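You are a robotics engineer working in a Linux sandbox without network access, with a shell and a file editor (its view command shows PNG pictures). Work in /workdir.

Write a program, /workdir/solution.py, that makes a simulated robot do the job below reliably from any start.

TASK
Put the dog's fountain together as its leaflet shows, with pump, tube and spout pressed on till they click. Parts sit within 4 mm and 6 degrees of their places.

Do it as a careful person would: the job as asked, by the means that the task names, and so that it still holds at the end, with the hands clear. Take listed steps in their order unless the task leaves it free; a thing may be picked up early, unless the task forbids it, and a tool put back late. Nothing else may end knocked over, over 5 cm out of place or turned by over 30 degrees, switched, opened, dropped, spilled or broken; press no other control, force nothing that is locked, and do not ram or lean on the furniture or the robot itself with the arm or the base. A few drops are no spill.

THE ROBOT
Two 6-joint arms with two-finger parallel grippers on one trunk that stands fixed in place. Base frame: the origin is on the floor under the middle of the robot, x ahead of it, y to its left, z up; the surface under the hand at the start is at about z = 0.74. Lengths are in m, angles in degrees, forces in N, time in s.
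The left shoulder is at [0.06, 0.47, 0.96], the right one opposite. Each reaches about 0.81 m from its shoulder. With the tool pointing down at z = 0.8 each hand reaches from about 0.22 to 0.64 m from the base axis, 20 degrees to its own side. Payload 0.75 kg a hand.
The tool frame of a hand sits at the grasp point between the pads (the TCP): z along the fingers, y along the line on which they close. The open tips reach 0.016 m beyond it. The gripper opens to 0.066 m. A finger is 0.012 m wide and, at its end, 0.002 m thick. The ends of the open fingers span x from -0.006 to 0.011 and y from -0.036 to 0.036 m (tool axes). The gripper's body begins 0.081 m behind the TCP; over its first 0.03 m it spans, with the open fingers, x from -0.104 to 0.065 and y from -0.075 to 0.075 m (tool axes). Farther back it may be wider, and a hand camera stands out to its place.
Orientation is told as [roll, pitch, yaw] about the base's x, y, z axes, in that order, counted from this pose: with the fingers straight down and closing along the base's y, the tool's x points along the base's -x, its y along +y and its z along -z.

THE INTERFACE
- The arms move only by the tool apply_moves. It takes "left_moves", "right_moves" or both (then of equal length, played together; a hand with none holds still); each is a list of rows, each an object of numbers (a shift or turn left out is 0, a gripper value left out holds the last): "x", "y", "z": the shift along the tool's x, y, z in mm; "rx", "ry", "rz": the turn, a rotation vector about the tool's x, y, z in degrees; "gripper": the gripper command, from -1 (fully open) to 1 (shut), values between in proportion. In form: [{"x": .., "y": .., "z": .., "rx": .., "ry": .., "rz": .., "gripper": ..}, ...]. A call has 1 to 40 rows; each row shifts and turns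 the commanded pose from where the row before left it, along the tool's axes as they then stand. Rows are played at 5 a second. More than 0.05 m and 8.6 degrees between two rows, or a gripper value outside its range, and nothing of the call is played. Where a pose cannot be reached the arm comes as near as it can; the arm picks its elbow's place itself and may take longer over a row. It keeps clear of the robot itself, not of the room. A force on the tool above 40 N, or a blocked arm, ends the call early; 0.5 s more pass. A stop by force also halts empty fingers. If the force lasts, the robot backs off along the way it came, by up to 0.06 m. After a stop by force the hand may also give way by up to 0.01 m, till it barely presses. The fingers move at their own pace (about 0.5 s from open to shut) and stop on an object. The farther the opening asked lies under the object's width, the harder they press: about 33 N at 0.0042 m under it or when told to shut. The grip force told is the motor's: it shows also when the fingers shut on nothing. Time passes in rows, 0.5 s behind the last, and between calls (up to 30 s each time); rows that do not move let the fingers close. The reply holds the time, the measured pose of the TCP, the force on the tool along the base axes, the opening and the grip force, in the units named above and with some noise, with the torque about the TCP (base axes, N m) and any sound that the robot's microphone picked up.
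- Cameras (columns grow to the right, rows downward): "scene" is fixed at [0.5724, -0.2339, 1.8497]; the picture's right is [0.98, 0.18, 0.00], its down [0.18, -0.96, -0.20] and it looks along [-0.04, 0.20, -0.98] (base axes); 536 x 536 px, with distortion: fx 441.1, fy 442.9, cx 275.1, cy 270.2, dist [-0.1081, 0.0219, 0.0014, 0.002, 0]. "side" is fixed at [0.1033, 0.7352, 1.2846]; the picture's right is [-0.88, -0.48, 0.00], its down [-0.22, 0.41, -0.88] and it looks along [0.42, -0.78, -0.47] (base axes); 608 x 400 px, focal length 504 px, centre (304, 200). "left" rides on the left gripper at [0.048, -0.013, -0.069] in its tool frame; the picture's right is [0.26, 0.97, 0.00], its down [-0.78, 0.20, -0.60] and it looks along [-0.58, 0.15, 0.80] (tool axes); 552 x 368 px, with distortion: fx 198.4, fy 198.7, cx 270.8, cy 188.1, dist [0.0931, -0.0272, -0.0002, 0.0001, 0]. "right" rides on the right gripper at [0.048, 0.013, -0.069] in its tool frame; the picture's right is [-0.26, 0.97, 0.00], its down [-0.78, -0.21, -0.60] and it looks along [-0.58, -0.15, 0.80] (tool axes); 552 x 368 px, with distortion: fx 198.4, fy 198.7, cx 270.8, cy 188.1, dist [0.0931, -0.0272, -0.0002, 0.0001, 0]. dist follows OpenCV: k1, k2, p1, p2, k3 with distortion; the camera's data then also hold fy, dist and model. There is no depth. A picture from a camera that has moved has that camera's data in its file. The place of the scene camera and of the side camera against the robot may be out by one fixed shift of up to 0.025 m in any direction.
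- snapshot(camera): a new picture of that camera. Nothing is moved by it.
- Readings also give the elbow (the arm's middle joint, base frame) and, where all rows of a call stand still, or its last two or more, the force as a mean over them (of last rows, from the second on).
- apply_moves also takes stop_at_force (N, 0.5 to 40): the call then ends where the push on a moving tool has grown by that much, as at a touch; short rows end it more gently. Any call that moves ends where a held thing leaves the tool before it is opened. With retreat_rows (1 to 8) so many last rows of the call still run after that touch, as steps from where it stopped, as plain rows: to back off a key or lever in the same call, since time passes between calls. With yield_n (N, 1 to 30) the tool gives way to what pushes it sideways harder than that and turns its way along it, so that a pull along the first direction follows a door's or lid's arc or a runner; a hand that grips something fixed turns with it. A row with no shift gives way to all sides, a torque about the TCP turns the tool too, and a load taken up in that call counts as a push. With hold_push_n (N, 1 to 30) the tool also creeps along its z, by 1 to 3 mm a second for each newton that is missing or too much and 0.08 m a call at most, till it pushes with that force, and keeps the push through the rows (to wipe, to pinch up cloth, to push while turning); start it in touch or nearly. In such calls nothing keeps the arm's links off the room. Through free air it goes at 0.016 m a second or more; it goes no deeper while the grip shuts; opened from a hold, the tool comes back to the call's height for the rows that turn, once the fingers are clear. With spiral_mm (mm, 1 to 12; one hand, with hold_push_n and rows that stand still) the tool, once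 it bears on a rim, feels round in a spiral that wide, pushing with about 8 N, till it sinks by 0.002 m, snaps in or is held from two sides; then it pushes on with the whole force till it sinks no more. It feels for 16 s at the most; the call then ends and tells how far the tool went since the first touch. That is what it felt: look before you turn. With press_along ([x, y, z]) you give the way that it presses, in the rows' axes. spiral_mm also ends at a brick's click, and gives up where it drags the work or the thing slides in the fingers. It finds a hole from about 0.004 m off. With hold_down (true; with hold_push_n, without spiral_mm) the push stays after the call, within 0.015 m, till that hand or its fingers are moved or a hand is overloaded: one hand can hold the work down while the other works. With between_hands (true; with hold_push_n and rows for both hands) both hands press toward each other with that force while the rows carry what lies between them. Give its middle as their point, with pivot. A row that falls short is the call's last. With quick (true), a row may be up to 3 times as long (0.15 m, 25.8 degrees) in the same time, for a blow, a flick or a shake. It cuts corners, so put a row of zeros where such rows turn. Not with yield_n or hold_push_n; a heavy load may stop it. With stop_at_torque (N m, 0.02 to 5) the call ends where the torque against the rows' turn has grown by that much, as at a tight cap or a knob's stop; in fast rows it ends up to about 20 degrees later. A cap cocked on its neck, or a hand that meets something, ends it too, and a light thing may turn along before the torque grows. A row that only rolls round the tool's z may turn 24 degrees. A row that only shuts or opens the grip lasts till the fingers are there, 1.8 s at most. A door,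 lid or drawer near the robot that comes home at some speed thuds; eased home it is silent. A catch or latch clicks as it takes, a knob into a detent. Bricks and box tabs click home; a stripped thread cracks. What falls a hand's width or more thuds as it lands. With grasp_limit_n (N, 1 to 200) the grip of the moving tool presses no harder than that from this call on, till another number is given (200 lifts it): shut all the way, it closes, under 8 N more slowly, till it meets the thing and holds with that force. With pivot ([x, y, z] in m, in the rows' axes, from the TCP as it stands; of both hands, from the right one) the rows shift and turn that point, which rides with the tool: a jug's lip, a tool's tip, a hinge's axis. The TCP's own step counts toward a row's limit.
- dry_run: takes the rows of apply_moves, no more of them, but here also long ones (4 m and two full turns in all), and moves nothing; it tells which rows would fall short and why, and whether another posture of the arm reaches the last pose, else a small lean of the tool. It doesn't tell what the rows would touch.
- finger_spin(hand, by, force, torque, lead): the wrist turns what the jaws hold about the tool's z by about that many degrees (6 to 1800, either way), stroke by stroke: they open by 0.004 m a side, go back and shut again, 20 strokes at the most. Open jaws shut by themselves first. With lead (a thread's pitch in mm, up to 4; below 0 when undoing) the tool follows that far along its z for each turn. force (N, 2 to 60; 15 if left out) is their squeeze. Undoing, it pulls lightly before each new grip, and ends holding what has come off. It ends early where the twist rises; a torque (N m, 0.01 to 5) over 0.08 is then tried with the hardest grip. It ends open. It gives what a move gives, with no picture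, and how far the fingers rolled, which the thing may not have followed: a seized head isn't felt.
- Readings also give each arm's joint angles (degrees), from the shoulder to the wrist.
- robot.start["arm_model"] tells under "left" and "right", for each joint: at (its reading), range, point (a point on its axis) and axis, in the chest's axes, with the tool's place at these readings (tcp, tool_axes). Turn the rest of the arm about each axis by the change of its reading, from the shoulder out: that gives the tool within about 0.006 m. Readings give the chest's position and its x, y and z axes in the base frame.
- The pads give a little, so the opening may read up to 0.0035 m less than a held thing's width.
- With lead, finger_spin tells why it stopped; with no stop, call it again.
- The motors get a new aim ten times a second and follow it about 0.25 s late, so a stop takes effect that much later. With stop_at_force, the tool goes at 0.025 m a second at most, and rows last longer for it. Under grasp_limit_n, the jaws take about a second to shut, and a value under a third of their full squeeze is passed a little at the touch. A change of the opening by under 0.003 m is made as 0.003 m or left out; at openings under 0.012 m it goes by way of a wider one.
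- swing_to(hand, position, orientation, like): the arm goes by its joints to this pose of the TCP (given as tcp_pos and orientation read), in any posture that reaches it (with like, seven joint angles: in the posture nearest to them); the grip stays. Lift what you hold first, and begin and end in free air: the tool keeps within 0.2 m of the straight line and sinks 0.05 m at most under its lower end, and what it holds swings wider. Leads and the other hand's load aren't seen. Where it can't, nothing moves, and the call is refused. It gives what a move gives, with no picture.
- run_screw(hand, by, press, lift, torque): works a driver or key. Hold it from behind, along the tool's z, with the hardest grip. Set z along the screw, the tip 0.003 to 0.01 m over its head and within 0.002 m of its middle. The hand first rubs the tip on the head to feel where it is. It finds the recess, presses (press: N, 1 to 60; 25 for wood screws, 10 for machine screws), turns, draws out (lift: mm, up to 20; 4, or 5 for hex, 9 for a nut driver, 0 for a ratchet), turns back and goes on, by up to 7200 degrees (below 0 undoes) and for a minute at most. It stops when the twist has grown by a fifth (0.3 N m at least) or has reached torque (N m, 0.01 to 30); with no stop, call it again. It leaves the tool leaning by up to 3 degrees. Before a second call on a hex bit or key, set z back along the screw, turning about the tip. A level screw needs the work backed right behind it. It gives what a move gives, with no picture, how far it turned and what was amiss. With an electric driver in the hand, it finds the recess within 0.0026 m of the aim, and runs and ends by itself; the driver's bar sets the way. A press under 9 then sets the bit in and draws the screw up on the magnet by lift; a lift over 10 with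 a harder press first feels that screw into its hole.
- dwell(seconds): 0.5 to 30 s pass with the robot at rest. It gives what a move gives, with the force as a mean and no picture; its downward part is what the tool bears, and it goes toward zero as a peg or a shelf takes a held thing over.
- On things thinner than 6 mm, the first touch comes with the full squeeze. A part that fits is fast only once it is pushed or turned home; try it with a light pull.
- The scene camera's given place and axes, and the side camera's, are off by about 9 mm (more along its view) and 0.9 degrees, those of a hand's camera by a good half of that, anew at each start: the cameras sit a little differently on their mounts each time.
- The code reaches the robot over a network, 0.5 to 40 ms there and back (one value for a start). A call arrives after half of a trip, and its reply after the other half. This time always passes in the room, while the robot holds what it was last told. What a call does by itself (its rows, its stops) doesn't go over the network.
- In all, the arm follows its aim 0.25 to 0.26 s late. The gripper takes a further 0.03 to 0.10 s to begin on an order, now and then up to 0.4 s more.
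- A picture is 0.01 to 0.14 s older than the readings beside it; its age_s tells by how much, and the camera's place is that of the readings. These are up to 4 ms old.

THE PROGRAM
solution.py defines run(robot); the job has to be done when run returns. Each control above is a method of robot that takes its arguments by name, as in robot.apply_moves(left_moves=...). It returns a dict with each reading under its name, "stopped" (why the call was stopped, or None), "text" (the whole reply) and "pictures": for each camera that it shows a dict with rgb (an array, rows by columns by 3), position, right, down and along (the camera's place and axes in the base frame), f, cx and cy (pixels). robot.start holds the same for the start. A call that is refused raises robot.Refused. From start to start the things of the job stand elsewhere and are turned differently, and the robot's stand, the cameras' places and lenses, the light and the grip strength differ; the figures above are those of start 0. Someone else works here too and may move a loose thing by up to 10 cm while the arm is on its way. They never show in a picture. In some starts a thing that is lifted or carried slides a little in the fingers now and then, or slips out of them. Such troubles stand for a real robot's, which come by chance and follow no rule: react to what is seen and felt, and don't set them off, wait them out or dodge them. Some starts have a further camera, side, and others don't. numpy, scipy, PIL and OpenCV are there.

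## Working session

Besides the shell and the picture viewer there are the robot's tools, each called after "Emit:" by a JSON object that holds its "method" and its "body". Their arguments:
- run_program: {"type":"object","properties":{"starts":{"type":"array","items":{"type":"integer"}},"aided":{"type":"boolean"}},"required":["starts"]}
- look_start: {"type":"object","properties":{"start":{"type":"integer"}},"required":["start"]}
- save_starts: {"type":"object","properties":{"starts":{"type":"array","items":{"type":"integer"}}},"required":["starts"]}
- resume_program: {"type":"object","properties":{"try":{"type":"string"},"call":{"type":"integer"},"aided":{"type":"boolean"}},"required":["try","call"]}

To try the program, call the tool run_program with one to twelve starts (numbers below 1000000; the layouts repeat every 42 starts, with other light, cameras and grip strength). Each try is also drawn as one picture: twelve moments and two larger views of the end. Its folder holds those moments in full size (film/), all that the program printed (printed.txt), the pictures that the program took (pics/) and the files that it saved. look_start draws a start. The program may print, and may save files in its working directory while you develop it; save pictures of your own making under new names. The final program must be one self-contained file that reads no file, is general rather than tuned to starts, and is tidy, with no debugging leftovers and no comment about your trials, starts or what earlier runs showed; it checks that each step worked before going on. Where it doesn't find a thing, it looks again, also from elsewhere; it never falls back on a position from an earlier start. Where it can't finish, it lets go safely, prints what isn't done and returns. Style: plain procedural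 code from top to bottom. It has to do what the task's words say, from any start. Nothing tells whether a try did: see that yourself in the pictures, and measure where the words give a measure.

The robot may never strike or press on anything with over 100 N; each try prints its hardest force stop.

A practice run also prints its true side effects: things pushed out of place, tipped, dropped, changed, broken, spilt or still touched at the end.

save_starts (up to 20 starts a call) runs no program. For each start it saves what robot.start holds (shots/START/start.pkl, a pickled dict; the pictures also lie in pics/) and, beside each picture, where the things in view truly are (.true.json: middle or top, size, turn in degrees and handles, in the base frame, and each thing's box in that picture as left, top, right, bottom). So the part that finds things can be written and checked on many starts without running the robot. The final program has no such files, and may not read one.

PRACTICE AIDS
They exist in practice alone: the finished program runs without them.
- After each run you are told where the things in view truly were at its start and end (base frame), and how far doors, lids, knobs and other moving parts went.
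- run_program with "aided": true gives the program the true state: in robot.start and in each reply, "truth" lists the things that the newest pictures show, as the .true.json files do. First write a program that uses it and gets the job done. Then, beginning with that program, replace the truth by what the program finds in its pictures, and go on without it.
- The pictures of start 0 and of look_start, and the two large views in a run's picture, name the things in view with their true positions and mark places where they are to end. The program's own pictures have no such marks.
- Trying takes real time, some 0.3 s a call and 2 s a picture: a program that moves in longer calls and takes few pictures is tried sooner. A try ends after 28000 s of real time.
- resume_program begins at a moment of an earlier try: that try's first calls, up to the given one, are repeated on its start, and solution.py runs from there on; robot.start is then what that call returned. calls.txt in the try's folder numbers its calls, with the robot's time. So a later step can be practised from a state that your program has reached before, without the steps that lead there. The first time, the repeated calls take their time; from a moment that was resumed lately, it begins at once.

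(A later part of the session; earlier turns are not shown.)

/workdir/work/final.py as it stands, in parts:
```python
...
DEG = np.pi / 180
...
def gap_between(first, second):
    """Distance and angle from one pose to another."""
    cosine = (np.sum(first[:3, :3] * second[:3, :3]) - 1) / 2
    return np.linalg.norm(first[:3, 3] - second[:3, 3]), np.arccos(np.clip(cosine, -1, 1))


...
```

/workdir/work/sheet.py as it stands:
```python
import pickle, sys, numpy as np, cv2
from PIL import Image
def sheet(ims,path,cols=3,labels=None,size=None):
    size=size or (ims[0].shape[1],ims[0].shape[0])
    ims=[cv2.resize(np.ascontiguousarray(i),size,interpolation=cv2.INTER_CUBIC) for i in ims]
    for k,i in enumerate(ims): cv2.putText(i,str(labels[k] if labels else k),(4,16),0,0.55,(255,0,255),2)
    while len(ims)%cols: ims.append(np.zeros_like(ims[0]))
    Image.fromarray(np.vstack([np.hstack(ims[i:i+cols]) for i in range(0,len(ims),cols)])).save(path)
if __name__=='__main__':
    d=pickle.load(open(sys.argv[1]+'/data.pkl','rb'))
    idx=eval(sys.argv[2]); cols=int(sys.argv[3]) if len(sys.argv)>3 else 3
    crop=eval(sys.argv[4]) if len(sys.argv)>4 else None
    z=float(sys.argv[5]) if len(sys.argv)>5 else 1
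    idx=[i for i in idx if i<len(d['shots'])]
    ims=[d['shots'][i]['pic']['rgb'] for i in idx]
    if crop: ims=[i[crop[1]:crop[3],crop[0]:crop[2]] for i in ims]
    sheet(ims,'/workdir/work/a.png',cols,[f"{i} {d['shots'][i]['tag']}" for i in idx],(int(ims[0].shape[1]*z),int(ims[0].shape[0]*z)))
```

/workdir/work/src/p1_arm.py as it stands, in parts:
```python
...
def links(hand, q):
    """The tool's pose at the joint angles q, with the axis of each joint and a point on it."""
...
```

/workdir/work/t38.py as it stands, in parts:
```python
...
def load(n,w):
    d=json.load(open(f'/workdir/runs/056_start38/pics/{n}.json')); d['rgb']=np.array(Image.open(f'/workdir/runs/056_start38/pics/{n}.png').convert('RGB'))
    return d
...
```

```bash
cd /workdir/work; cat src/p3_vision.py; sed -n 45,240p src/p7_plan.py; cat lib.py
```

```text
# ---------------------------------------------------------------- fitting shapes to pictures

SCATTER = np.random.default_rng(0).normal(size=(4000, 6)).clip(-3, 3) * 1.2


def project(view, points):
    """Pixels of points in the camera's frame."""
    k1, k2, p1, p2, k3 = view.distortion
    depth = np.maximum(points[..., 2], 1e-3)
    x, y = points[..., 0] / depth, points[..., 1] / depth
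    r2 = np.minimum(x * x + y * y, 3.0)
    scale = 1 + r2 * (k1 + r2 * (k2 + r2 * k3))
    return np.stack([x * scale + 2 * p1 * x * y + p2 * (r2 + 2 * x * x),
                     y * scale + 2 * p2 * x * y + p1 * (r2 + 2 * y * y)], axis=-1) * view.focal + view.centre


def pixel_indices(view, pixels):
    rows, columns = view.covered.shape
    return (np.clip(pixels[..., 1] + 0.5, 0, rows - 1).astype(int), np.clip(pixels[..., 0] + 0.5, 0, columns - 1).astype(int))


def given_pose(shot):
    """Where the robot takes a picture's camera to be."""
    return pose_of(shot["position"], squared(np.array([shot["right"], shot["down"], shot["along"]]).T))


def view_from(camera, shot):
    """A picture made ready for fitting: how dark, how blue and how red it is at each pixel."""
    rgb = cv2.GaussianBlur(shot["rgb"].astype(np.float32), (0, 0), 0.6)
    grey = rgb.mean(2)
    level = cv2.GaussianBlur(grey, (0, 0), 3) + 70
    tones = np.dstack([-grey, (rgb[..., 2] - rgb[..., :2].mean(2)) * 1.3, (rgb[..., 0] - rgb[..., 1]) * 0.7])
    tones[..., 1:] *= (level / (grey + 70))[..., None]
    view = SimpleNamespace(camera=camera, rgb=rgb, tones=tones, level=level, given=given_pose(shot),
                           focal=np.array([shot["f"], shot.get("fy", shot["f"])]),
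                           centre=np.array([shot["cx"], shot["cy"]]), distortion=shot.get("dist", np.zeros(5)),
                           grain=np.median(np.abs(tones[:, 2:] - tones[:, :-2]), axis=(0, 1)),
                           white=np.percentile(rgb[::3, ::3], 92, axis=(0, 1)), slopes={}, q=None)
    if camera in HANDS:
        view.q, view.width = world.arms[camera].q.copy(), world.arms[camera].width
    cover(view, 3)
    return view


def cover(view, margin):
    """Mark the picture's border and the pixels that the hand's own fingers take up."""
    covered = np.zeros(view.level.shape, np.uint8)
    if view.camera in HANDS and margin:
        for corners in apply(inverse(mount(view.camera)), finger_corners(view.width)):
            for first, last in zip(corners[:-2], corners[1:]):
                pixels = project(view, np.linspace(first, last, 4).reshape(-1, 3)).clip(-3000, 3000)
                cv2.fillConvexPoly(covered, cv2.convexHull(np.round(pixels).astype(np.int32)), 1)
        covered = cv2.dilate(covered, np.ones((2 * margin + 1, 2 * margin + 1), np.uint8))
    view.covered = np.pad(covered[3:-3, 3:-3], 3, constant_values=1) > 0


def trace(view, edges, pose):
    """Pixels and normals of edge samples, and how far each moves along its normal for a step of the pose."""
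    points = apply(pose, edges[:, 0])
    pixels = project(view, points)
    rates = (project(view, points[:, None] + 1e-5 * pose[:3, :3].T) - pixels[:, None]) / 1e-5
    along, side = np.einsum("nki,nij->knj", edges[:, 1:3], rates)
    normals = unit(along[:, ::-1] * [1, -1])
    normals *= np.where(np.sum(normals * side, axis=1) < 0, -1, 1)[:, None]
    shifts = np.einsum("nij,nj->ni", rates, normals)
    return pixels, normals, np.hstack([shifts, np.cross(edges[:, 0], shifts)])


def strength(changes, tones):
    """How much a change of the tones across an edge looks as it should."""
    return np.where(tones.any(-1), -np.sum(changes * tones, axis=-1), np.linalg.norm(changes, axis=-1))


def nearest_edges(view, pixels, normals, tones, reach):
    """Offset along each normal to the best edge within reach, and how clear that edge is (0 to 1)."""
    offsets = np.arange(-reach - 1.5, reach + 1.6, 0.5)
    lines = pixels[:, None] + offsets[:, None] * normals[:, None]
    sideways = 1.3 * normals[:, None, ::-1] * [1, -1]
    values = sum(cv2.remap(view.tones, (lines + side * sideways).astype(np.float32), None, cv2.INTER_LINEAR,
                           borderMode=cv2.BORDER_REPLICATE) for side in (-1, 0, 1)) / 3
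    power, offsets = strength(values[:, 4:] - values[:, :-4], tones[:, None]), offsets[2:-2]
    peaks = np.zeros(power.shape, bool)
    peaks[:, 1:-1] = (power[:, 1:-1] >= power[:, 2:]) & (power[:, 1:-1] > power[:, :-2])
    best = np.clip(np.argmax(peaks * power * np.exp(-(offsets / reach) ** 2), axis=1), 1, len(offsets) - 2)
    each = np.arange(len(best))
    before, top, after = power[each, best - 1], power[each, best], power[each, best + 1]
    offset = offsets[best] + 0.25 * np.clip((before - after) / np.minimum(before - 2 * top + after, -1e-6), -1, 1)
    faint = 1.5 * strength(-view.grain * np.where(tones.any(1)[:, None], tones, 1), tones)
    faint = faint + 0.015 * view.level[pixel_indices(view, pixels)]
    free = ~view.covered[pixel_indices(view, pixels + offset[:, None] * normals)]
    return offset, peaks[each, best] * free * np.clip(top / faint - 0.8, 0, 1)


def search(view, edges, pose, spread, keep):
    """Try many steps of a pose, scattered by their covariance. Returns the best few and their coarseness in pixels."""
    edges = edges[::len(edges) // 130 + 1]
    _, normals, rates = trace(view, edges, pose)
    wander = np.sqrt(np.mean(np.sum(rates @ spread * rates, axis=1)))
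    blur = 1 if wander < 9 else 2 if wander < 18 else 4
    if blur not in view.slopes:
        smooth = cv2.GaussianBlur(view.tones, (0, 0), blur)
        view.slopes[blur] = np.stack(np.gradient(smooth, axis=(1, 0)), axis=-1) * (blur / view.level * ~view.covered)[..., None, None]
    steps = SCATTER[:int(np.clip(60 * (wander / blur) ** 2, 60, len(SCATTER)))] @ np.linalg.cholesky(spread).T
    steps[0] = 0
    points = edges[:, 0] + steps[:, None, :3] + np.cross(steps[:, None, 3:], edges[:, 0])
    slopes = view.slopes[blur][pixel_indices(view, project(view, apply(pose, points)))]
    across = strength(np.einsum("cntk,nk->cnt", slopes, normals), edges[:, 3])
    along = np.abs(strength(np.einsum("cntk,nk->cnt", slopes, normals[:, ::-1] * [1, -1]), edges[:, 3]))
    scores = np.mean((np.maximum(across, 0) - 0.5 * along) / (np.abs(across) + along + 0.025), axis=1)
    found = []
    for _ in range(keep):
        best = np.argmax(scores)
        found.append((scores[best], pose @ pose_from(steps[best])))
        scores[np.mean(np.abs((steps - steps[best]) @ rates.T), axis=1) < 1.5 * blur] = -1
    return [item for item in found if item[0] > max(0, 0.6 * found[0][0])], blur


def refine(view, edges, pose, guess, spread, blur):
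    """Draw a pose onto the edges in the picture. Returns it with the share and the number of the samples
    that match, their extent in pixels, and the information that the edges hold about it."""
    prior = np.linalg.inv(spread)
    leeway = max(1, 0.7 * MM * view.focal[0] / np.linalg.norm(pose[:3, 3]))   # what the shape's own errors make in pixels
    for reach in [reach * leeway for reach in (10, 7, 5, 3.5, 2.5, 2, 2) if reach <= 2 + 2 * blur]:
        pixels, normals, rates = trace(view, edges, pose)
        offsets, clear = nearest_edges(view, pixels, normals, edges[:, 3], reach)
        drift, step = step_from(inverse(guess) @ pose), np.zeros(6)
        for scale in (0.6, 0.4, 0.3, 0.3):
            weights = clear / (1 + ((offsets - rates @ step) / (scale * reach)) ** 2) ** 2
            weights /= leeway ** 2
            information = rates.T * weights @ rates
            step = np.linalg.solve(information + prior, rates.T @ (weights * offsets) - prior @ drift)
        pose = pose @ pose_from(step)
    hits = clear * np.exp(-((offsets - rates @ step) / leeway) ** 2)
    shown = np.sum(~view.covered[pixel_indices(view, pixels)])
    return SimpleNamespace(pose=pose, share=hits.sum() / (shown + 4), matched=hits.sum(), information=information,
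                           extent=4 * len(np.unique(pixels[hits > 0.5] // 4, axis=0)))


def match(view, edges_at, guesses, spread):
    """The best fit near any of the guessed poses in the camera's frame, or None if too little would show."""
    starts, fits = [], []
    for guess in guesses:
        edges = edges_at(guess)
        if np.sum(~view.covered[pixel_indices(view, project(view, apply(guess, edges[:, 0])))]) >= 12:
            found, blur = search(view, edges, guess, spread, 3)
            starts += [(score, pose, guess, edges, blur) for score, pose in found]
            if len(guesses) == 1:
                starts.append((np.inf, guess, guess, edges, min(blur, 2)))
    for _, pose, guess, edges, blur in sorted(starts, key=lambda start: -start[0])[:3 + (len(guesses) == 1)]:
        fit = refine(view, edges, pose, guess, 4 * spread, blur)
        if gap_between(fit.pose, guess)[0] > 4 * MM and len(edges := edges_at(fit.pose)) >= 12:
            fit = refine(view, edges, fit.pose, guess, 4 * spread, 1)
        fits.append(fit)
    return max(fits, key=lambda fit: fit.share * fit.matched ** 0.3, default=None)
    return {**places, "corners": places["basin"]}


def clearance(tools, width, places):
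    """The least gap between the hand at each of these poses and the things in their places."""
    points = np.einsum("nij,pj->npi", tools[:, :3, :3], hand_points(width)) + tools[:, None, :3, 3]
    gaps = points[..., 2] - (BOARD_TOP - 0.01)
    for name, pose in places.items():
        form, local = SHAPES[kind_of(name)], apply(inverse(pose), points)
        near = (np.abs(local[..., 0]) < form.half[0] + 0.015) & (np.abs(local[..., 1]) < form.half[1] + 0.015)
        near &= local[..., 2] < form.height + 0.015
        gaps[near] = np.minimum(gaps[near], distance_to(kind_of(name), local[near]))
    return gaps.min(1)


def effort(hand, tools, slack=0.0):
    """How awkward these poses are for an arm, which must also be able to come to them from above."""
    lean, q = np.arccos(np.clip(-tools[..., 2, 2], -1, 1)) / DEG, joints_for(hand, tools) / DEG
    straightness = np.interp(stretch(hand, tools), [0.55, 0.562, 0.575, REACH], [0, 0.1, 0.45, 3])   # it makes the arm's aim unsteady
    costs = straightness + (lean / 30) ** 2 + (q[..., 5] / 110) ** 2 + (q[..., 3] / 50) ** 2
    able = (lean < 58 + 1000 * slack) & reachable(hand, tools, slack) & reachable(hand, raised(tools, 0.05), slack)
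    return np.where(able, costs, np.inf)


def pose_costs(hand, tools, width, places, slack=0.0, lifts=(0,)):
    """The cost of each of these poses of the hand, among things in their places. Slack eases the margins;
    the hand must also be clear when it is lifted by so much."""
    costs, gaps = effort(hand, tools, slack), np.full(tools.shape[:-2], RIM)
    for pose in world.shunned:
        likeness = np.sum(tools[..., :3, :3] * pose[:3, :3], axis=(-2, -1)) - 3
        costs += 4 * np.exp(3 * likeness) * (np.linalg.norm(tools[..., :3, 3] - pose[:3, 3], axis=-1) < 0.02)
    for lift in lifts:
        if (able := np.isfinite(costs)).any():
            gaps[able] = np.minimum(gaps[able], clearance(raised(tools[able], lift), width, places))
            costs[gaps < 1.5 * MM - slack / 2] = np.inf
    return costs + (np.maximum(0, 9 * MM - gaps) / (4 * MM)) ** 2


def straddles(tools, width):
    """Whether the basin's wall would come between the fingertips."""
    tips = np.array([(tools @ [0, side * width / 2, TIP, 1])[..., :3] for side in (-1, 1)])
    inside = beyond_footprint("basin", place_of("basin"), tips) < -2 * MM
    return (inside[0] != inside[1]) & (tips[..., 2].min(0) < BOARD_TOP + SHAPES["basin"].height)


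def grasp_costs(hand, name, pose, grasps, slack=0.0):
    """The cost of each way to hold a thing at this pose; a grasp is the tool's pose in the thing's frame."""
    tools, width = pose @ grasps, opening_for(name)
    costs = pose_costs(hand, tools, width, layout(name, pose), slack, (0, 0.01, 0.025) if is_askew(pose) else (0,))
    return costs if name == "basin" else np.where(straddles(tools, width), np.inf, costs)


def grasp_at(point, heading, lean):
    return pose_of(point, hand_axes(heading, lean)) @ pose_of(-PINCH)


def grasps_of(name, pose):
    """By heading and manner. The jaws close across the part's axis; one that has fallen over may be taken
    from any side, at other heights and by the very tips. The camera must not look straight down the tube."""
    kind = kind_of(name)
    leans, heights, depths = np.arange(-20, 56, 5), [FITTINGS[kind].grip], [0]
    if is_askew(pose):
        leans, depths = np.arange(-180, 180, 5), [0, -5.5 * MM]
        heights += {"tube": [0.012, 0.027, 0.054, 0.064], "cap": [0.015], "filter": [0.007]}.get(kind, [])
    if kind == "tube":
        leans = leans[np.abs(wrap(leans + 30, 180)) >= 20]
    manners = [grasp_at([0, 0, height], 0, lean * DEG) @ pose_of([0, 0, depth]) for lean in leans for height in heights for depth in depths]
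    return np.array([pose_of(0, about_z(heading)) for heading in HEADINGS])[:, None] @ manners


def cheapest(plans):
    return min((plan for plan in plans if plan and np.isfinite(plan.cost)), key=lambda plan: plan.cost, default=None)


def plan_move(name, source, targets, slack=0.0):
    """The easiest way to take a part from one pose to any of some others in one hand, or None."""
    grasps, plans = grasps_of(name, source), []
    for hand in HANDS:
        taking = grasp_costs(hand, name, source, grasps, slack)
        manners = np.isfinite(taking).any(0)
        for target in targets if manners.any() else []:
            giving = grasp_costs(hand, name, target, grasps[:, manners])
            giving = giving.min(0) if SHAPES[kind_of(name)].round else np.minimum(giving, np.roll(giving, len(HEADINGS) // 2, 0))
            costs = taking[:, manners] + giving
            best = np.unravel_index(np.argmin(costs), costs.shape)
            plans.append(SimpleNamespace(hand=hand, grasp=grasps[:, manners][best], target=target, cost=costs[best]))
    return cheapest(plans)


def free_seats(name):
    taken = [world.parts[other].pose for other in world.done if kind_of(other) == kind_of(name)]
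    return [seat for seat in FITTINGS[kind_of(name)].seats if all(gap_between(seat, pose)[0] > 0.03 for pose in taken)]


def plan_fitting(name, source):
    """The easiest way from a pose into a free seat, or None."""
    return plan_move(name, source, [place_of("basin") @ seat for seat in free_seats(name)])


def plan_release(hand, name, targets):
    """The easiest way to hold the part in a hand at one of these poses or their like turns, or None."""
    turns = np.array([pose_of(0, about_z(yaw)) for yaw in (HEADINGS if SHAPES[kind_of(name)].round else (0, np.pi))])
    places, plans = layout(name, place_of(name)), []
    del places[name]
    for target in targets:
        costs = pose_costs(hand, target @ turns @ inverse(world.parts[name].pose), opening_for(name), places, 6 * MM)
        plans.append(SimpleNamespace(target=target @ turns[np.argmin(costs)], cost=costs.min()))
    return cheapest(plans)


def room_at(name, places, yaw):
    """The gap that an upright thing would leave to all others at each of these places."""
    form = SHAPES[kind_of(name)]
    gaps = np.full(places.shape[:-1], 0.1)
    for other, stay in world.parts.items():
        if other not in (name, "board") and stay.base is None:
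            offsets = corners_of(other)[:, :2] - places[..., None, :]
            gaps = np.minimum(gaps, beyond_footprint(kind_of(name), pose_of(0, about_z(yaw)), offsets).min(-1))
            gaps = np.minimum(gaps, beyond_footprint(stay.kind, stay.pose, places) - form.half.min())
    return gaps


def strain(distance, kind):
    """A rough cost of working on a part at this distance from the shoulder."""
    share = np.maximum(distance - EASY_REACH, 0) / FITTINGS[kind].reach
    return 3 * share ** 2 + 40 * np.maximum(share - 1, 0)


def free_places(name, aside=False):
    """Poses on the board where a part could stand on its way to the basin, or out of the way; the handiest first."""
    kind, source, places = kind_of(name), place_of(name), GROUND[::8, ::8].reshape(-1, 2)
    form = SHAPES[kind]
    places = places[beyond_footprint("board", place_of("board"), places) < -min(form.half[0] + 0.015, 0.05)]
    first = min(HANDS, key=lambda hand: distance_from(hand, source[:3, 3]))
    basin = place_of("basin")[:3, 3]
    rough = np.min([strain(distance_from(hand, places), "pump") + strain(distance_from(hand, basin), kind) for hand in HANDS], axis=0)
    if aside:
        rough = np.where(np.linalg.norm(places - MIDDLE, axis=1) < 0.22, np.inf, 0)
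    rough += strain(distance_from(first, places), "cap") + np.linalg.norm(places - source[:2, 3], axis=1)
    choices = []
    for yaw in [0] if form.round else np.arange(0, 180, 20) * DEG:
        room = room_at(name, places, yaw)
        costs = np.where(room > 0.012, rough + (np.maximum(0, 0.06 - room) / 0.03) ** 2, np.inf)
        for _ in range(6 if form.round else 1):
            best = np.argmin(costs)
            choices.append((costs[best], pose_of([*places[best], BOARD_TOP], about_z(yaw))))
            costs[np.linalg.norm(places - places[best], axis=1) < 0.04] = np.inf
    return [spot for cost, spot in sorted(choices, key=lambda choice: choice[0]) if np.isfinite(cost)]


def plan_relay(name, direct_cost):
    """The easiest way to a free place from which the part is then much easier to fit, or None."""
    plans = []
    for spot in free_places(name):
        if (plan := plan_move(name, place_of(name), [spot])) and (onward := plan_fitting(name, spot)):
            plan.cost += onward.cost
            if onward.cost < direct_cost - 3 and plan.cost < direct_cost + 2:
                plans.append(plan)
    return cheapest(plans)


def plan_clearing():
    """A small part that takes up the ground between the arms, and a way to put it aside; else two Nones."""
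    away = {name: np.linalg.norm(place_of(name)[:2, 3] - MIDDLE) for name in ORDER
            if name not in world.done and SHAPES[kind_of(name)].round and name != "tube"}
    for name in sorted(away, key=away.get):
        if away[name] < 0.2 and (plan := plan_move(name, place_of(name), free_places(name, aside=True))):
            return name, plan
    return None, None


def askew_places(name):
    """Sets of poses at the free places: upright, then leaning ever more. A tube that does not stand, lies."""
    kind, spots = kind_of(name), free_places(name)
    yield spots
    for tilt in () if not SHAPES[kind].round else (90,) if kind == "tube" else (15, 30, 45, 60, 75, 90, 100, 145, 180):
        yield [lying(kind, spot[:3, 3], tilt * DEG, heading) for spot in spots[:3] for heading in HEADINGS[::3]]


def plan_righting(name, slack):
    """The way to a free place that leaves a fallen part the most upright, or else best placed for that."""
    kind, source = kind_of(name), place_of(name)
    if not any(np.isfinite(grasp_costs(hand, name, source, grasps_of(name, source), slack)).any() for hand in HANDS):
        return None
    for spots in askew_places(name):
        if spots and tilt_of(spots[0]) > max(tilt_of(source) - 20 * DEG, 80 * DEG):
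            tilt = tilt_of(spots[0]) - (90 if kind == "tube" else 60) * DEG
            onward = [plan_move(name, spot, [lying(kind, np.r_[spot[:2, 3], BOARD_TOP], tilt, 0)]) for spot in spots]
            spots = [spot for spot, plan in zip(spots, onward) if plan and plan.cost < cheapest(onward).cost + 3]
        if plan := plan_move(name, source, spots, slack):
            return plan
    return None


def plan_stroke(hand):
    """Poses of the shut fingers that draw the high side of a wedged ring outward from within, or None."""
# dev: load production sources into this namespace
import sys, pickle, glob, time, os
sys.path.insert(0,'/workdir/work')
for _f in sorted(glob.glob('/workdir/work/src/p*.py')): exec(compile(open(_f).read(),_f,'exec'))
np.set_printoptions(precision=1,suppress=True,linewidth=200)
from sheet import sheet
W=world
TRUE={'basin':'basin','pump':'pump','ring':'ring','tube':'tube','tray':'tray','filter':'carbon','plate':'plate','cap':'cap','board':'board'}
def true_pose(t):
    k=[k for k,v in TRUE.items() if v in t['name']]
    if not k: return None,None
    k=k[0]; p=np.array(t['centre'],float); p[2]=t['foot_top_z'][0] if k!='board' else .75
    if t['tilt'] and k!='board': p[2]=t['centre'][2]-SHAPES[k].height/2
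    yaw=t['yaw']*DEG if SHAPES[k].core.any() else 0
    if k=='board': yaw=wrap(yaw+np.pi/2,np.pi)
    return k,pose_of(p,about_z(yaw))
def draw(view,items,z=2,gamma=.7):
    im=cv2.resize((255*(view.rgb/255.).clip(0,1)**gamma).astype(np.uint8),None,fx=z,fy=z,interpolation=cv2.INTER_CUBIC)
    for edges,pose,col in items:
        if not len(edges): continue
        px,n,_=trace(view,edges,pose); off,clear=nearest_edges(view,px,n,edges[:,3],2); cov=view.covered[pixel_indices(view,px)]
        for (u,v),o,c,h in zip((px+.5)*z-.5,off,clear,cov):
            if not h: cv2.circle(im,(int(u*16),int(v*16)),int(7+4*z),col or ((0,255,0) if c>.5 and abs(o)<.8 else (255,0,0)),-1,cv2.LINE_AA,4)
    return im
def around(view,im,name,pose,z,size=235):
    f=SHAPES[kind_of(name)]; V=apply(pose,[0,0,f.height/2]); u,v=project(view,V)*z; r=int(z*view.focal[0]*(max(f.half.max(),f.height/2)*1.25+.008)/np.linalg.norm(V))
    return cv2.resize(cv2.getRectSubPix(im,(2*r,2*r),(float(u),float(v))),(size,size),interpolation=cv2.INTER_AREA)
```

```bash
cd /workdir/runs/063_start242/pics; python3 - <<'E'
import json,glob,numpy as np
np.set_printoptions(precision=3,suppress=True)
fs=sorted(glob.glob('*_right.json'),key=lambda s:int(s.split('_')[0]))
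for f in fs:
    n=int(f.split('_')[0])
    if 530<=n<=740 or n>1370:
        j=json.load(open(f)); print(n,np.array(j['position']),'along',np.array(j['along']),'right',np.array(j['right']))
print(json.load(open('586_right.json')).keys())
E
cd /workdir; grep -n -h -o -E "fell short[^\"]{0,200}|falls short[^\"]{0,200}" -r runs/*/log.txt runs/*/printed.txt 2>/dev/null | cut -c1-250 | sort | uniq -c | sort -rn | head -20
```

```text
530 [ 0.382 -0.087  0.923] along [ 0.761  0.324 -0.562] right [-0.306  0.943  0.129]
537 [ 0.443 -0.068  0.967] along [ 0.479  0.633 -0.608] right [-0.749  0.656  0.093]
542 [ 0.524 -0.376  0.862] along [ 0.439 -0.623 -0.647] right [0.853 0.515 0.082]
546 [ 0.526 -0.373  0.839] along [ 0.445 -0.624 -0.643] right [0.854 0.513 0.093]
554 [ 0.528 -0.372  0.977] along [ 0.438 -0.611 -0.659] right [0.842 0.536 0.062]
560 [ 0.439 -0.072  0.949] along [ 0.472  0.611 -0.636] right [-0.744  0.663  0.084]
578 [ 0.443 -0.069  0.965] along [ 0.492  0.626 -0.605] right [-0.749  0.659  0.073]
586 [ 0.297 -0.353  0.894] along [ 0.458 -0.131 -0.879] right [ 0.252  0.968 -0.012]
607 [ 0.402 -0.314  0.987] along [-0.37  -0.392 -0.842] right [-0.076  0.916 -0.393]
612 [ 0.401 -0.313  0.987] along [-0.375 -0.393 -0.84 ] right [-0.068  0.915 -0.398]
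625 [ 0.117 -0.429  1.078] along [ 0.814 -0.573 -0.096] right [0.574 0.765 0.293]
629 [ 0.117 -0.428  1.077] along [ 0.81  -0.579 -0.091] right [0.577 0.763 0.291]
632 [ 0.12  -0.371  1.099] along [ 0.532 -0.844 -0.064] right [0.789 0.467 0.4  ]
635 [ 0.12  -0.37   1.099] along [ 0.532 -0.845 -0.062] right [0.789 0.467 0.4  ]
638 [ 0.16  -0.296  1.114] along [ 0.061 -0.99  -0.125] right [ 0.764 -0.035  0.644]
641 [ 0.16  -0.292  1.111] along [ 0.037 -0.991 -0.128] right [ 0.753 -0.056  0.656]
645 [ 0.165 -0.284  1.107] along [ 0.022 -0.995 -0.098] right [ 0.755 -0.048  0.654]
648 [ 0.166 -0.284  1.108] along [ 0.037 -0.996 -0.084] right [ 0.759 -0.027  0.651]
652 [ 0.166 -0.284  1.108] along [ 0.04  -0.996 -0.084] right [ 0.76  -0.024  0.649]
656 [ 0.361 -0.117  1.205] along [ 0.688  0.481 -0.544] right [-0.689  0.669 -0.279]
681 [ 0.154 -0.627  1.331] along [ 0.765 -0.185 -0.616] right [0.377 0.905 0.196]
684 [ 0.152 -0.63   1.331] along [ 0.767 -0.186 -0.614] right [0.378 0.904 0.198]
688 [ 0.2   -0.667  1.318] along [ 0.797 -0.043 -0.602] right [0.156 0.978 0.136]
692 [ 0.104 -0.573  1.261] along [ 0.723 -0.333 -0.605] right [0.549 0.808 0.212]
695 [ 0.109 -0.698  1.32 ] along [ 0.824 -0.175 -0.539] right [0.322 0.927 0.192]
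698 [ 0.104 -0.699  1.32 ] along [ 0.827 -0.184 -0.531] right [0.33  0.924 0.194]
706 [ 0.101 -0.7    1.32 ] along [ 0.832 -0.191 -0.521] right [0.332 0.924 0.192]
709 [ 0.099 -0.702  1.321] along [ 0.833 -0.192 -0.52 ] right [0.333 0.923 0.192]
712 [ 0.098 -0.702  1.321] along [ 0.833 -0.196 -0.518] right [0.335 0.923 0.189]
715 [ 0.096 -0.703  1.321] along [ 0.831 -0.207 -0.516] right [0.345 0.92  0.186]
719 [ 0.012 -0.657  1.198] along [ 0.803 -0.374 -0.465] right [0.525 0.813 0.253]
722 [ 0.013 -0.808  1.278] along [ 0.921 -0.174 -0.347] right [0.251 0.949 0.193]
726 [-0.062 -0.545  1.094] along [ 0.905 -0.331 -0.267] right [0.368 0.924 0.103]
730 [-0.13  -0.552  1.079] along [ 0.938 -0.326  0.114] right [ 0.337  0.938 -0.087]
734 [ 0.088 -0.72   1.449] along [ 0.969 -0.191 -0.16 ] right [ 0.011  0.675 -0.738]
738 [-0.085 -0.778  1.242] along [ 0.482 -0.781  0.396] right [ 0.867  0.36  -0.345]
1375 [-0.261 -0.588  0.799] along [-0.942 -0.151  0.3  ] right [-0.329  0.604 -0.726]
1380 [-0.261 -0.588  0.799] along [-0.942 -0.151  0.3  ] right [-0.329  0.604 -0.726]
1385 [-0.261 -0.588  0.799] along [-0.941 -0.162  0.296] right [-0.332  0.603 -0.726]
1390 [-0.264 -0.599  0.802] along [-0.938 -0.162  0.307] right [-0.339  0.611 -0.715]
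1394 [-0.263 -0.594  0.8  ] along [-0.938 -0.14   0.318] right [-0.336  0.599 -0.727]
1399 [-0.261 -0.595  0.8  ] along [-0.94  -0.133  0.314] right [-0.329  0.6   -0.73 ]
dict_keys(['position', 'right', 'down', 'along', 'f', 'cx', 'cy', 'fy', 'dist', 'model', 'age_s'])
```

```bash
cd /workdir/work; python3 - <<'E'
import pickle,glob,numpy as np
from lib import *
# how far did the arm end from its command, per call, in all logged runs?
rows=[]
for f in sorted(glob.glob('/workdir/runs/0[4-6]*/plays.pkl')):
    try: P=pickle.load(open(f,'rb'))
    except Exception as e: continue
    for p in P:
        c=p['cs'][-1]; q=p['q1']
        d,a=gap_between(links(p['h'],c)[0],links(p['h'],q)[0])
        rows.append((f.split('/')[3],p['n'],p['by'],p['up'],p['load'],d*1000,a/DEG,(c-q)/DEG,p['F'],q/DEG))
print(len(rows))
for by in ('follow','nudge','bear_down','set_jaws','play'):
    for up in sorted({r[3] for r in rows if r[2]==by}):
        R=[r for r in rows if r[2]==by and r[3]==up]
        D=np.array([r[5] for r in R]); A=np.array([r[6] for r in R])
        print(by,up,len(R),'mm',np.percentile(D,[50,99,99.9,100]),'deg',np.percentile(A,[50,99,99.9,100]))
big=[r for r in rows if r[2]=='follow' and (r[5]>35 or r[6]>6)]
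print(len(big))
for r in big[:45]: print(r[0],r[1],r[3],r[4],f'{r[5]:.0f}mm {r[6]:.0f}deg',r[7],r[8],r[9])
E
```

```text
28041
follow glide 6601 mm [ 16.8  41.9  74.8 137.4] deg [ 2.3  4.4  6.1 10.2]
follow settle 1354 mm [22.2 38.2 55.8 64.6] deg [2.4 4.1 7.3 8.5]
follow shift_basin 304 mm [35.1 56.6 60.5 61.8] deg [4.3 6.3 6.5 6.6]
follow travel 5348 mm [ 11.4  26.4  32.  183.7] deg [ 1.6  2.9  3.5 20.9]
nudge free_ring 155 mm [11.  31.1 32.4 32.5] deg [1.4 3.6 3.6 3.6]
nudge rock_in 6 mm [11.6 11.7 11.7 11.7] deg [2.  2.1 2.1 2.1]
nudge settle 6343 mm [18.3 38.3 44.2 59.7] deg [ 2.1  4.2  6.1 10.1]
nudge sink 6090 mm [ 9.1 17.9 20.7 26.4] deg [1.2 2.3 2.7 4.2]
nudge twist_on 342 mm [ 8.7 13.6 21.3 21.7] deg [1.1 1.9 2.3 2.4]
nudge twist_to 12 mm [12.8 32.2 34.2 34.5] deg [1.5 3.8 3.9 3.9]
bear_down bd 1388 mm [11.5 37.2 49.6 52.2] deg [1.5 5.  6.5 7.1]
set_jaws sj 5 mm [ 9.3 16.6 16.8 16.8] deg [1.1 1.6 1.6 1.6]
play play_ 71 mm [10.6 17.9 19.5 19.7] deg [1.3 2.  2.  2. ]
605
040_start0 58 glide None 39mm 4deg [ 0.  -3.3 -1.1  0.2  0.3 -0.4] [  0.5   0.3 -12.8] [36.2 62.9 41.7 -2.1 79.4 51.8]
040_start0 89 glide pump 36mm 3deg [ 0.3 -2.4 -1.6 -0.1  0.7  0.3] [-0.1 -0.5 -5.1] [57.  61.  35.2 -0.3 70.6 -5.3]
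040_start0 343 glide None 39mm 4deg [ 0.4 -3.4 -1.1  0.1  0.3  0.3] [  2.3   2.4 -13.9] [ 45.8  58.9  49.9  -2.2  75.3 -28.5]
040_start0 344 glide None 36mm 5deg [ 1.9 -3.1 -0.4  0.5 -0.  -1.4] [12.9 12.2 -8.3] [ 51.9  57.7  52.8  -3.   74.4 -64.7]
040_start0 346 shift_basin None 42mm 5deg [ 1.5 -3.  -1.5  0.1 -0.3 -0.2] [ -0.5  -5.1 -10.1] [ 53.8  59.1  49.3  -2.4  76.2 -63.9]
040_start0 378 glide tray 35mm 4deg [ 0.4 -2.1 -1.6 -0.3  0.1  0.3] [ 0.8 -0.1 -6.1] [-25.4  60.7  53.2  -1.2  45.4  -1.6]
040_start0 485 glide second filter 37mm 4deg [ 0.4 -2.2 -1.5 -0.2 -0.   0.1] [ 1.2 -1.2 -4.7] [-53.4  66.8  31.   -0.8  52.6  -3. ]
040_start0 488 glide None 36mm 4deg [ 0.4 -2.1 -1.4  0.1 -0.1 -0.3] [ 0.7 -1.1 -4.4] [-53.5  65.9  24.8  -1.   59.5  -3.3]
040_start0 506 glide plate 38mm 4deg [-0.3 -3.  -1.   0.1  0.  -0.3] [ 0.7  0.6 -8.2] [13.4 60.3 53.  -1.1 60.3 -3.6]
040_start17 59 glide None 45mm 4deg [-0.3 -3.  -2.  -0.   1.1 -0.1] [15.4 11.2 -6.4] [31.2 64.5 40.1 -5.1 64.9  9.8]
040_start17 60 glide None 36mm 3deg [-1.1 -3.3 -0.3 -0.4  0.3 -1.1] [14.3 12.2 -5.1] [29.8 54.  60.3 -4.3 55.5  8.2]
040_start17 61 shift_basin None 39mm 4deg [-0.9 -2.7 -1.5 -0.5 -0.1 -1. ] [ -2.6   1.8 -11.6] [28.8 53.8 59.6 -4.2 56.4  7.2]
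040_start17 62 shift_basin None 37mm 4deg [-0.4 -2.4 -1.9 -0.4  0.3 -0.9] [  2.1   3.8 -10.5] [28.4 53.8 59.5 -4.3 56.3  7.1]
040_start17 150 glide pump 35mm 3deg [-0.2 -2.1 -2.  -0.1  0.7 -0. ] [ 2.5  4.1 -5.4] [37.2 67.7 37.7 -1.9 67.6 -2.9]
040_start17 367 glide None 39mm 4deg [ 0.  -2.8 -1.9 -0.   0.7 -0.1] [ -2.3  -0.7 -11.7] [27.5 60.8 45.8 -2.  71.7  7.3]
040_start2 56 glide None 40mm 4deg [ 0.2 -3.2 -1.3 -0.2  0.4 -0.3] [  1.5   0.3 -12.3] [ 24.7  62.5  42.    3.4  75.6 -84.5]
040_start2 58 shift_basin None 38mm 4deg [ 1.  -2.6 -1.9  0.2  0.4  0.4] [ -0.1  -3.  -13. ] [ 25.7  51.4  62.9   3.3  66.  -82.8]
040_start25 51 glide None 41mm 4deg [ 0.  -3.3 -0.8  0.  -0.1  0.6] [ -0.7  -1.4 -11.2] [ 39.6  65.7  36.3   8.6  71.  -44.9]
040_start25 79 glide pump 39mm 4deg [ 0.3 -3.5  0.9  0.2 -1.3  0. ] [-0.2 -0.8 -5.6] [58.9 75.8 24.4  1.8 55.  -3.3]
040_start25 129 glide pump 39mm 4deg [ 0.3 -3.2  0.1  0.1 -0.8  0.1] [ 1.2  0.4 -5.3] [ 47.5  73.8  27.7   5.7  55.2 141.7]
040_start25 130 glide pump 37mm 3deg [ 0.3 -2.6 -1.1 -0.1  0.3  0.4] [ 1.2  0.1 -5.6] [ 47.6  67.9  22.9   5.3  65.6 142.2]
040_start25 169 glide pump 35mm 4deg [-0.2 -3.  -0.1  0.1 -0.5 -0.1] [ 0.6  2.3 -5.6] [63.2 66.4 41.2  0.5 57.4  1.7]
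040_start25 336 glide None 40mm 4deg [-0.2 -3.3 -1.2  0.4  0.3 -0.3] [ -2.2  -0.1 -13.8] [29.2 61.7 43.5  1.1 74.4 27.1]
040_start25 339 shift_basin None 45mm 5deg [ 2.2 -3.3 -1.1  0.6 -0.2 -0.5] [  2.1  -6.5 -11.1] [ 63.2  57.9  50.9   0.8  71.5 108.4]
040_start27 53 glide None 40mm 4deg [-0.2 -3.1 -1.5  0.1  0.8 -0.2] [  3.1   2.7 -12.6] [ 41.3  62.   44.   -1.2  73.2 -53.3]
040_start27 55 shift_basin None 36mm 4deg [ 2.5 -1.5 -1.5  0.8  0.1  0.4] [ -2.8 -19.4  -6. ] [64.8 61.  46.3 -1.5 72.7  2.2]
040_start27 56 shift_basin None 45mm 5deg [ 1.7 -3.3 -1.3  0.8 -0.1 -0.1] [  3.8  -1.6 -10.5] [66.4 61.2 45.9 -1.5 73.   3.5]
040_start27 285 glide tray 40mm 4deg [ 0.4 -2.5 -1.5  0.2  0.1 -0.2] [ 1.5 -1.1 -6.9] [-32.9  68.6  37.5   0.1  50.5  -6.1]
040_start27 286 glide tray 35mm 4deg [ 0.3 -2.  -1.7 -0.  -0.2  0.4] [-1.7  0.6 -5.5] [-32.7  62.5  24.9  -0.4  68.9  -5.5]
040_start27 395 glide second filter 38mm 4deg [-0.2 -2.3 -1.8  0.1  0.2 -0.4] [-0.3  0.8 -5.5] [-52.6  67.3  32.6  -8.7  63.7   4.9]
040_start28 50 glide None 40mm 4deg [-0.2 -3.1 -1.3  0.2  0.9  0.5] [  5.7   4.6 -11.4] [ 45.   64.1  40.4   6.   70.8 -46.5]
040_start28 52 shift_basin None 35mm 4deg [ 0.5 -2.3 -2.   0.3  0.7  0.8] [  0.8  -2.  -11.9] [53.1 50.2 66.5 -0.  56.1 -7. ]
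040_start28 99 glide None 35mm 4deg [-0.3 -3.1  0.2 -0.1 -0.6  0.4] [ 2.8 -3.1 -5.1] [-52.3  69.8  21.4   4.1  68.  -21.8]
040_start29 50 glide None 43mm 4deg [-0.3 -3.2 -1.2 -0.1  0.2 -0.2] [  0.1   1.3 -12.5] [38.  62.5 43.3 -7.2 64.8 22.3]
040_start29 52 shift_basin None 38mm 4deg [ 0.8 -2.6 -1.5 -0.  -0.2 -0.7] [ -3.1  -2.7 -11.3] [37.9 54.4 58.2 -7.8 58.2 24. ]
040_start29 53 shift_basin None 35mm 4deg [ 1.  -2.5 -1.2  0.1  0.2 -0.6] [ 6.4  3.7 -9.3] [38.  54.4 57.8 -8.  57.8 24.2]
040_start29 84 glide pump 38mm 4deg [-0.2 -3.  -0.3  0.1 -0.5 -0.3] [ 0.3  0.4 -5.7] [63.2 68.9 37.8 -4.1 53.2  1.2]
040_start29 287 glide None 39mm 4deg [-0.4 -3.1 -1.  -0.  -0.2 -0.7] [ -2.1   0.4 -13.2] [37.6 54.1 59.3 -7.4 57.1 25.8]
040_start29 289 shift_basin None 44mm 5deg [ 1.4 -2.8 -1.7  0.6  0.1  0.2] [  2.   -0.3 -11.1] [47.8 61.2 45.5 -4.4 62.7  5. ]
040_start29 290 shift_basin None 39mm 5deg [ 0.8 -2.4 -1.6  0.6 -0.5 -0.2] [ -7.6 -10.2 -10.8] [48.3 61.2 44.7 -4.4 63.6  5.3]
040_start8 76 glide None 42mm 4deg [ 0.2 -3.2 -1.3 -0.   0.5 -0.3] [ 10.8 -10.2 -12.2] [-45.1  66.3  35.5  -7.4  74.1  57.9]
040_start8 78 shift_basin None 38mm 5deg [ 1.8 -2.1 -2.   0.2 -0.3 -0.7] [-7.2  1.9 -9.3] [-43.6  47.5  70.3  -7.4  57.4  48.6]
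040_start8 236 glide tube 37mm 4deg [-0.1 -2.6 -0.9 -0.3 -0.1  0.2] [ 0.8  0.8 -5.6] [-60.9  66.   39.6   1.3  50.5   0.3]
040_start8 237 glide tube 35mm 4deg [-0.  -2.7 -0.5  0.  -0.5  0.2] [ 0.1  0.  -5.2] [-61.   61.9  30.7   1.3  63.4   0.3]
040_start8 299 glide None 38mm 3deg [-0.1 -2.4 -1.3  0.4 -0.  -0.6] [-0.1  0.9 -5. ] [-24.9  64.   47.9 -58.8  36.6  59.6]
```

```bash
cd /workdir; cp solution.py work/solution_063.py
cat > solution.py <<'E'
def run(robot):
    print(robot.start.get("text")); print({k: v for k, v in robot.start.items() if k not in ("pictures", "text", "truth", "arm_model")})
E
```

```text
(no output)
```

Emit:
{"method": "resume_program", "body": {"try": "063_start242", "call": 545, "aided": true}}

```text
start 242: the program ran to its end; ended at 664 s after 0 calls; force stops 0; side effects: none; picture: runs/064_start242/film.png
truly, at the start (base frame, m): fountain basin middle [0.628, -0.116, 0.787], turned 79.0 degrees; foam ring middle [0.356, -0.227, 0.761], turned -85.0 degrees; filter tray middle [0.593, 0.222, 0.762], turned -131.0 degrees; carbon filter middle [0.409, 0.218, 0.757], turned -178.0 degrees; carbon filter middle [0.381, 0.073, 0.757], turned -150.0 degrees; drinking plate middle [0.563, -0.425, 0.762], turned -55.0 degrees; water pump middle [0.453, 0.018, 0.77], turned -89.0 degrees; riser tube middle [0.413, -0.207, 0.788], turned -90.0 degrees; spout cap middle [0.329, -0.364, 0.758], turned 153.0 degrees; beige work board middle [0.513, -0.123, 0.749], turned -90.0 degrees
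truly, at the end (base frame, m): fountain basin middle [0.48, -0.02, 0.787], turned 51.0 degrees; foam ring middle [0.481, -0.019, 0.772], turned -120.0 degrees; filter tray middle [0.481, -0.021, 0.808], turned -128.0 degrees; carbon filter middle [0.515, 0.022, 0.807], turned 146.0 degrees; carbon filter middle [0.446, -0.066, 0.807], turned -149.0 degrees; drinking plate middle [0.481, -0.019, 0.83], turned 51.0 degrees; water pump middle [0.48, -0.02, 0.776], turned -97.0 degrees; riser tube middle [0.48, -0.02, 0.824], turned -113.0 degrees; spout cap middle [0.329, -0.364, 0.758], turned 153.0 degrees; folded blue shorts middle [0.462, 0.645, 0.764], turned -89.0 degrees; folded grey shorts middle [0.454, 0.642, 0.748], turned -91.0 degrees; beige work board middle [0.513, -0.123, 0.749], turned -90.0 degrees
time_s: 663.5
left_tcp_pos: [0.2832, 0.5814, 0.9816]
left_orientation: [2.6, 0.6, 28.0]
left_wrist_force: [-0.2, -0.5, -0.3]
left_torque: [0.01, 0.01, 0.0]
left_gripper_width: 0.066
left_grip_force: 0.1
left_joint angles: [-24.4, -18.1, 0.0, 124.0, -2.6, 74.9, 4.2]
left_elbow: [0.0268, 0.4551, 1.2641]
right_tcp_pos: [0.3274, -0.3664, 0.8031]
right_orientation: [6.8, -22.3, -1.8]
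right_wrist_force: [5.7, 0.6, -1.7]
right_torque: [-0.09, 0.07, -0.04]
right_gripper_width: 0.06
right_grip_force: 0.0
right_joint angles: [23.3, 3.3, 0.0, 150.6, -45.5, 4.3, 68.6]
right_elbow: [0.1301, -0.44, 1.2559]
right hand out of reach, approached as far as the arm can: row 7 (row 7: the arm can't take that pose from this posture; short by 0.014 m and 3.0 degrees)
right joints allow a turn about the tool's z of: [110.0, -260.0]
chest position: [0.0, 0.0, 0.9599]
chest axes: [[1.0, 0.0, 0.0], [0.0, 1.0, 0.0], [0.0, 0.0, 1.0]]
{'stopped': None, 'time_s': 663.5, 'left_tcp_pos': [0.2832, 0.5814, 0.9816], 'left_orientation': [2.6, 0.6, 28.0], 'left_wrist_force': [-0.2, -0.5, -0.3], 'left_torque': [0.01, 0.01, 0.0], 'left_gripper_width': 0.066, 'left_grip_force': 0.1, 'left_joint angles': [-24.4, -18.1, 0.0, 124.0, -2.6, 74.9, 4.2], 'left_elbow': [0.0268, 0.4551, 1.2641], 'right_tcp_pos': [0.3274, -0.3664, 0.8031], 'right_orientation': [6.8, -22.3, -1.8], 'right_wrist_force': [5.7, 0.6, -1.7], 'right_torque': [-0.09, 0.07, -0.04], 'right_gripper_width': 0.06, 'right_grip_force': 0.0, 'right_joint angles': [23.3, 3.3, 0.0, 150.6, -45.5, 4.3, 68.6], 'right_elbow': [0.1301, -0.44, 1.2559], 'right hand out of reach, approached as far as the arm can': "row 7 (row 7: the arm can't take that pose from this posture; short by 0.014 m and 3.0 degrees)", "right joints allow a turn about the tool's z of": [110.0, -260.0], 'chest position': [0.0, 0.0, 0.9599], 'chest axes': [[1.0, 0.0, 0.0], [0.0, 1.0, 0.0], [0.0, 0.0, 1.0]]}
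```

```bash
cd /workdir; cat > solution.py <<'E'
BASE = ("time_s", "tcp_pos", "orientation", "wrist_force", "torque", "gripper_width", "grip_force", "joint angles", "elbow", "chest position", "chest axes", "pictures", "text", "truth")
def show(tag, r):
    print(tag, r["right_tcp_pos"], r["right_orientation"], r["right_joint angles"], {k: v for k, v in r.items() if not any(k.endswith(b) for b in BASE)})
def run(robot):
    def home(p=(0.35, -0.3, 1.05)): show("swing", robot.swing_to(hand="right", position=list(p), orientation=[0, 0, 0], like=[30, 0, 0, 90, 0, 90, 30]))
    robot.apply_moves(right_moves=[{"z": -30}] * 4)
    home(); show("trunk", robot.apply_moves(right_moves=[{"x": 30, "y": 25}] * 14))
    home(); show("far", robot.apply_moves(right_moves=[{"x": -20, "y": -20, "z": -30}] * 14))
    home(); show("spin", robot.apply_moves(right_moves=[{"rz": 8}] * 35))
    home(); robot.swing_to(hand="left", position=[0.35, 0.05, 1.05], orientation=[0, 0, 0])
    show("other arm", robot.apply_moves(right_moves=[{"y": 25}] * 14))
E
cd work; python3 - <<'E'
import pickle,glob,numpy as np
from lib import *
rows=[]
for f in sorted(glob.glob('/workdir/runs/0[4-6]*/plays.pkl')):
    try: P=pickle.load(open(f,'rb'))
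    except Exception as e: continue
    for p in P:
        c=p['cs']/DEG; d,a=gap_between(links(p['h'],p['cs'][-1])[0],links(p['h'],p['q1'])[0])
        rows.append((f.split('/')[3],p['n'],p['up'],p['load'],c[:,4].min(),abs(c[:,3]).max(),abs(c[:,5]).max(),c[:,2].max(),d*1000,a/DEG))
for i,name,sg in ((4,'min pitch',1),(5,'max roll',-1),(6,'max spin',-1),(7,'max elbow',-1),(8,'gap mm',-1)):
    print(name,[(r[0],r[1],r[2],round(float(r[i]))) for r in sorted(rows,key=lambda r:sg*r[i])[:12]])
E
```

```text
min pitch [('048_start67', 266, 'sink', 13), ('048_start67', 267, 'bd', 13), ('047_start62', 438, 'settle', 13), ('047_start62', 439, 'settle', 13), ('047_start62', 440, 'settle', 13), ('047_start62', 441, 'settle', 13), ('048_start67', 265, 'sink', 14), ('047_start62', 437, 'sink', 14), ('048_start67', 269, 'glide', 14), ('047_start62', 436, 'sink', 14), ('054_start88', 503, 'sink', 14), ('045_start22', 407, 'settle', 14)]
max roll [('048_start64', 339, 'settle', 90), ('048_start64', 341, 'glide', 87), ('048_start64', 338, 'settle', 87), ('048_start64', 337, 'settle', 83), ('048_start64', 336, 'settle', 79), ('048_start64', 344, 'travel', 77), ('048_start64', 385, 'settle', 77), ('048_start64', 386, 'settle', 76), ('048_start64', 384, 'settle', 76), ('048_start64', 387, 'settle', 76), ('048_start64', 389, 'glide', 76), ('048_start64', 383, 'settle', 76)]
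max spin [('048_start70', 247, 'glide', 161), ('048_start70', 232, 'travel', 160), ('048_start70', 233, 'glide', 160), ('041_start2', 272, 'settle', 159), ('041_start2', 273, 'settle', 159), ('041_start2', 271, 'sink', 159), ('041_start2', 270, 'sink', 158), ('048_start70', 236, 'glide', 158), ('041_start2', 269, 'sink', 158), ('040_start8', 468, 'sink', 158), ('040_start8', 469, 'settle', 158), ('040_start8', 467, 'sink', 158)]
max elbow [('055_start101', 34, 'travel', 142), ('047_start59', 34, 'travel', 142), ('040_start17', 34, 'travel', 141), ('045_start17', 34, 'travel', 141), ('055_start98', 34, 'travel', 140), ('047_start56', 34, 'travel', 139), ('060_start199', 34, 'travel', 139), ('055_start101', 37, 'travel', 138), ('047_start59', 37, 'travel', 137), ('040_start17', 37, 'travel', 137), ('045_start17', 37, 'travel', 137), ('041_start5', 728, 'travel', 136)]
gap mm [('041_start5', 95, 'travel', 184), ('055_start93', 256, 'glide', 137), ('048_start64', 390, 'glide', 120), ('060_start198', 438, 'glide', 112), ('048_start64', 394, 'glide', 111), ('048_start64', 398, 'glide', 102), ('048_start64', 402, 'glide', 95), ('046_start52', 447, 'glide', 93), ('048_start64', 226, 'settle', 65), ('060_start207', 325, 'glide', 63), ('046_start42', 400, 'glide', 62), ('046_start42', 221, 'shift_basin', 62)]
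```

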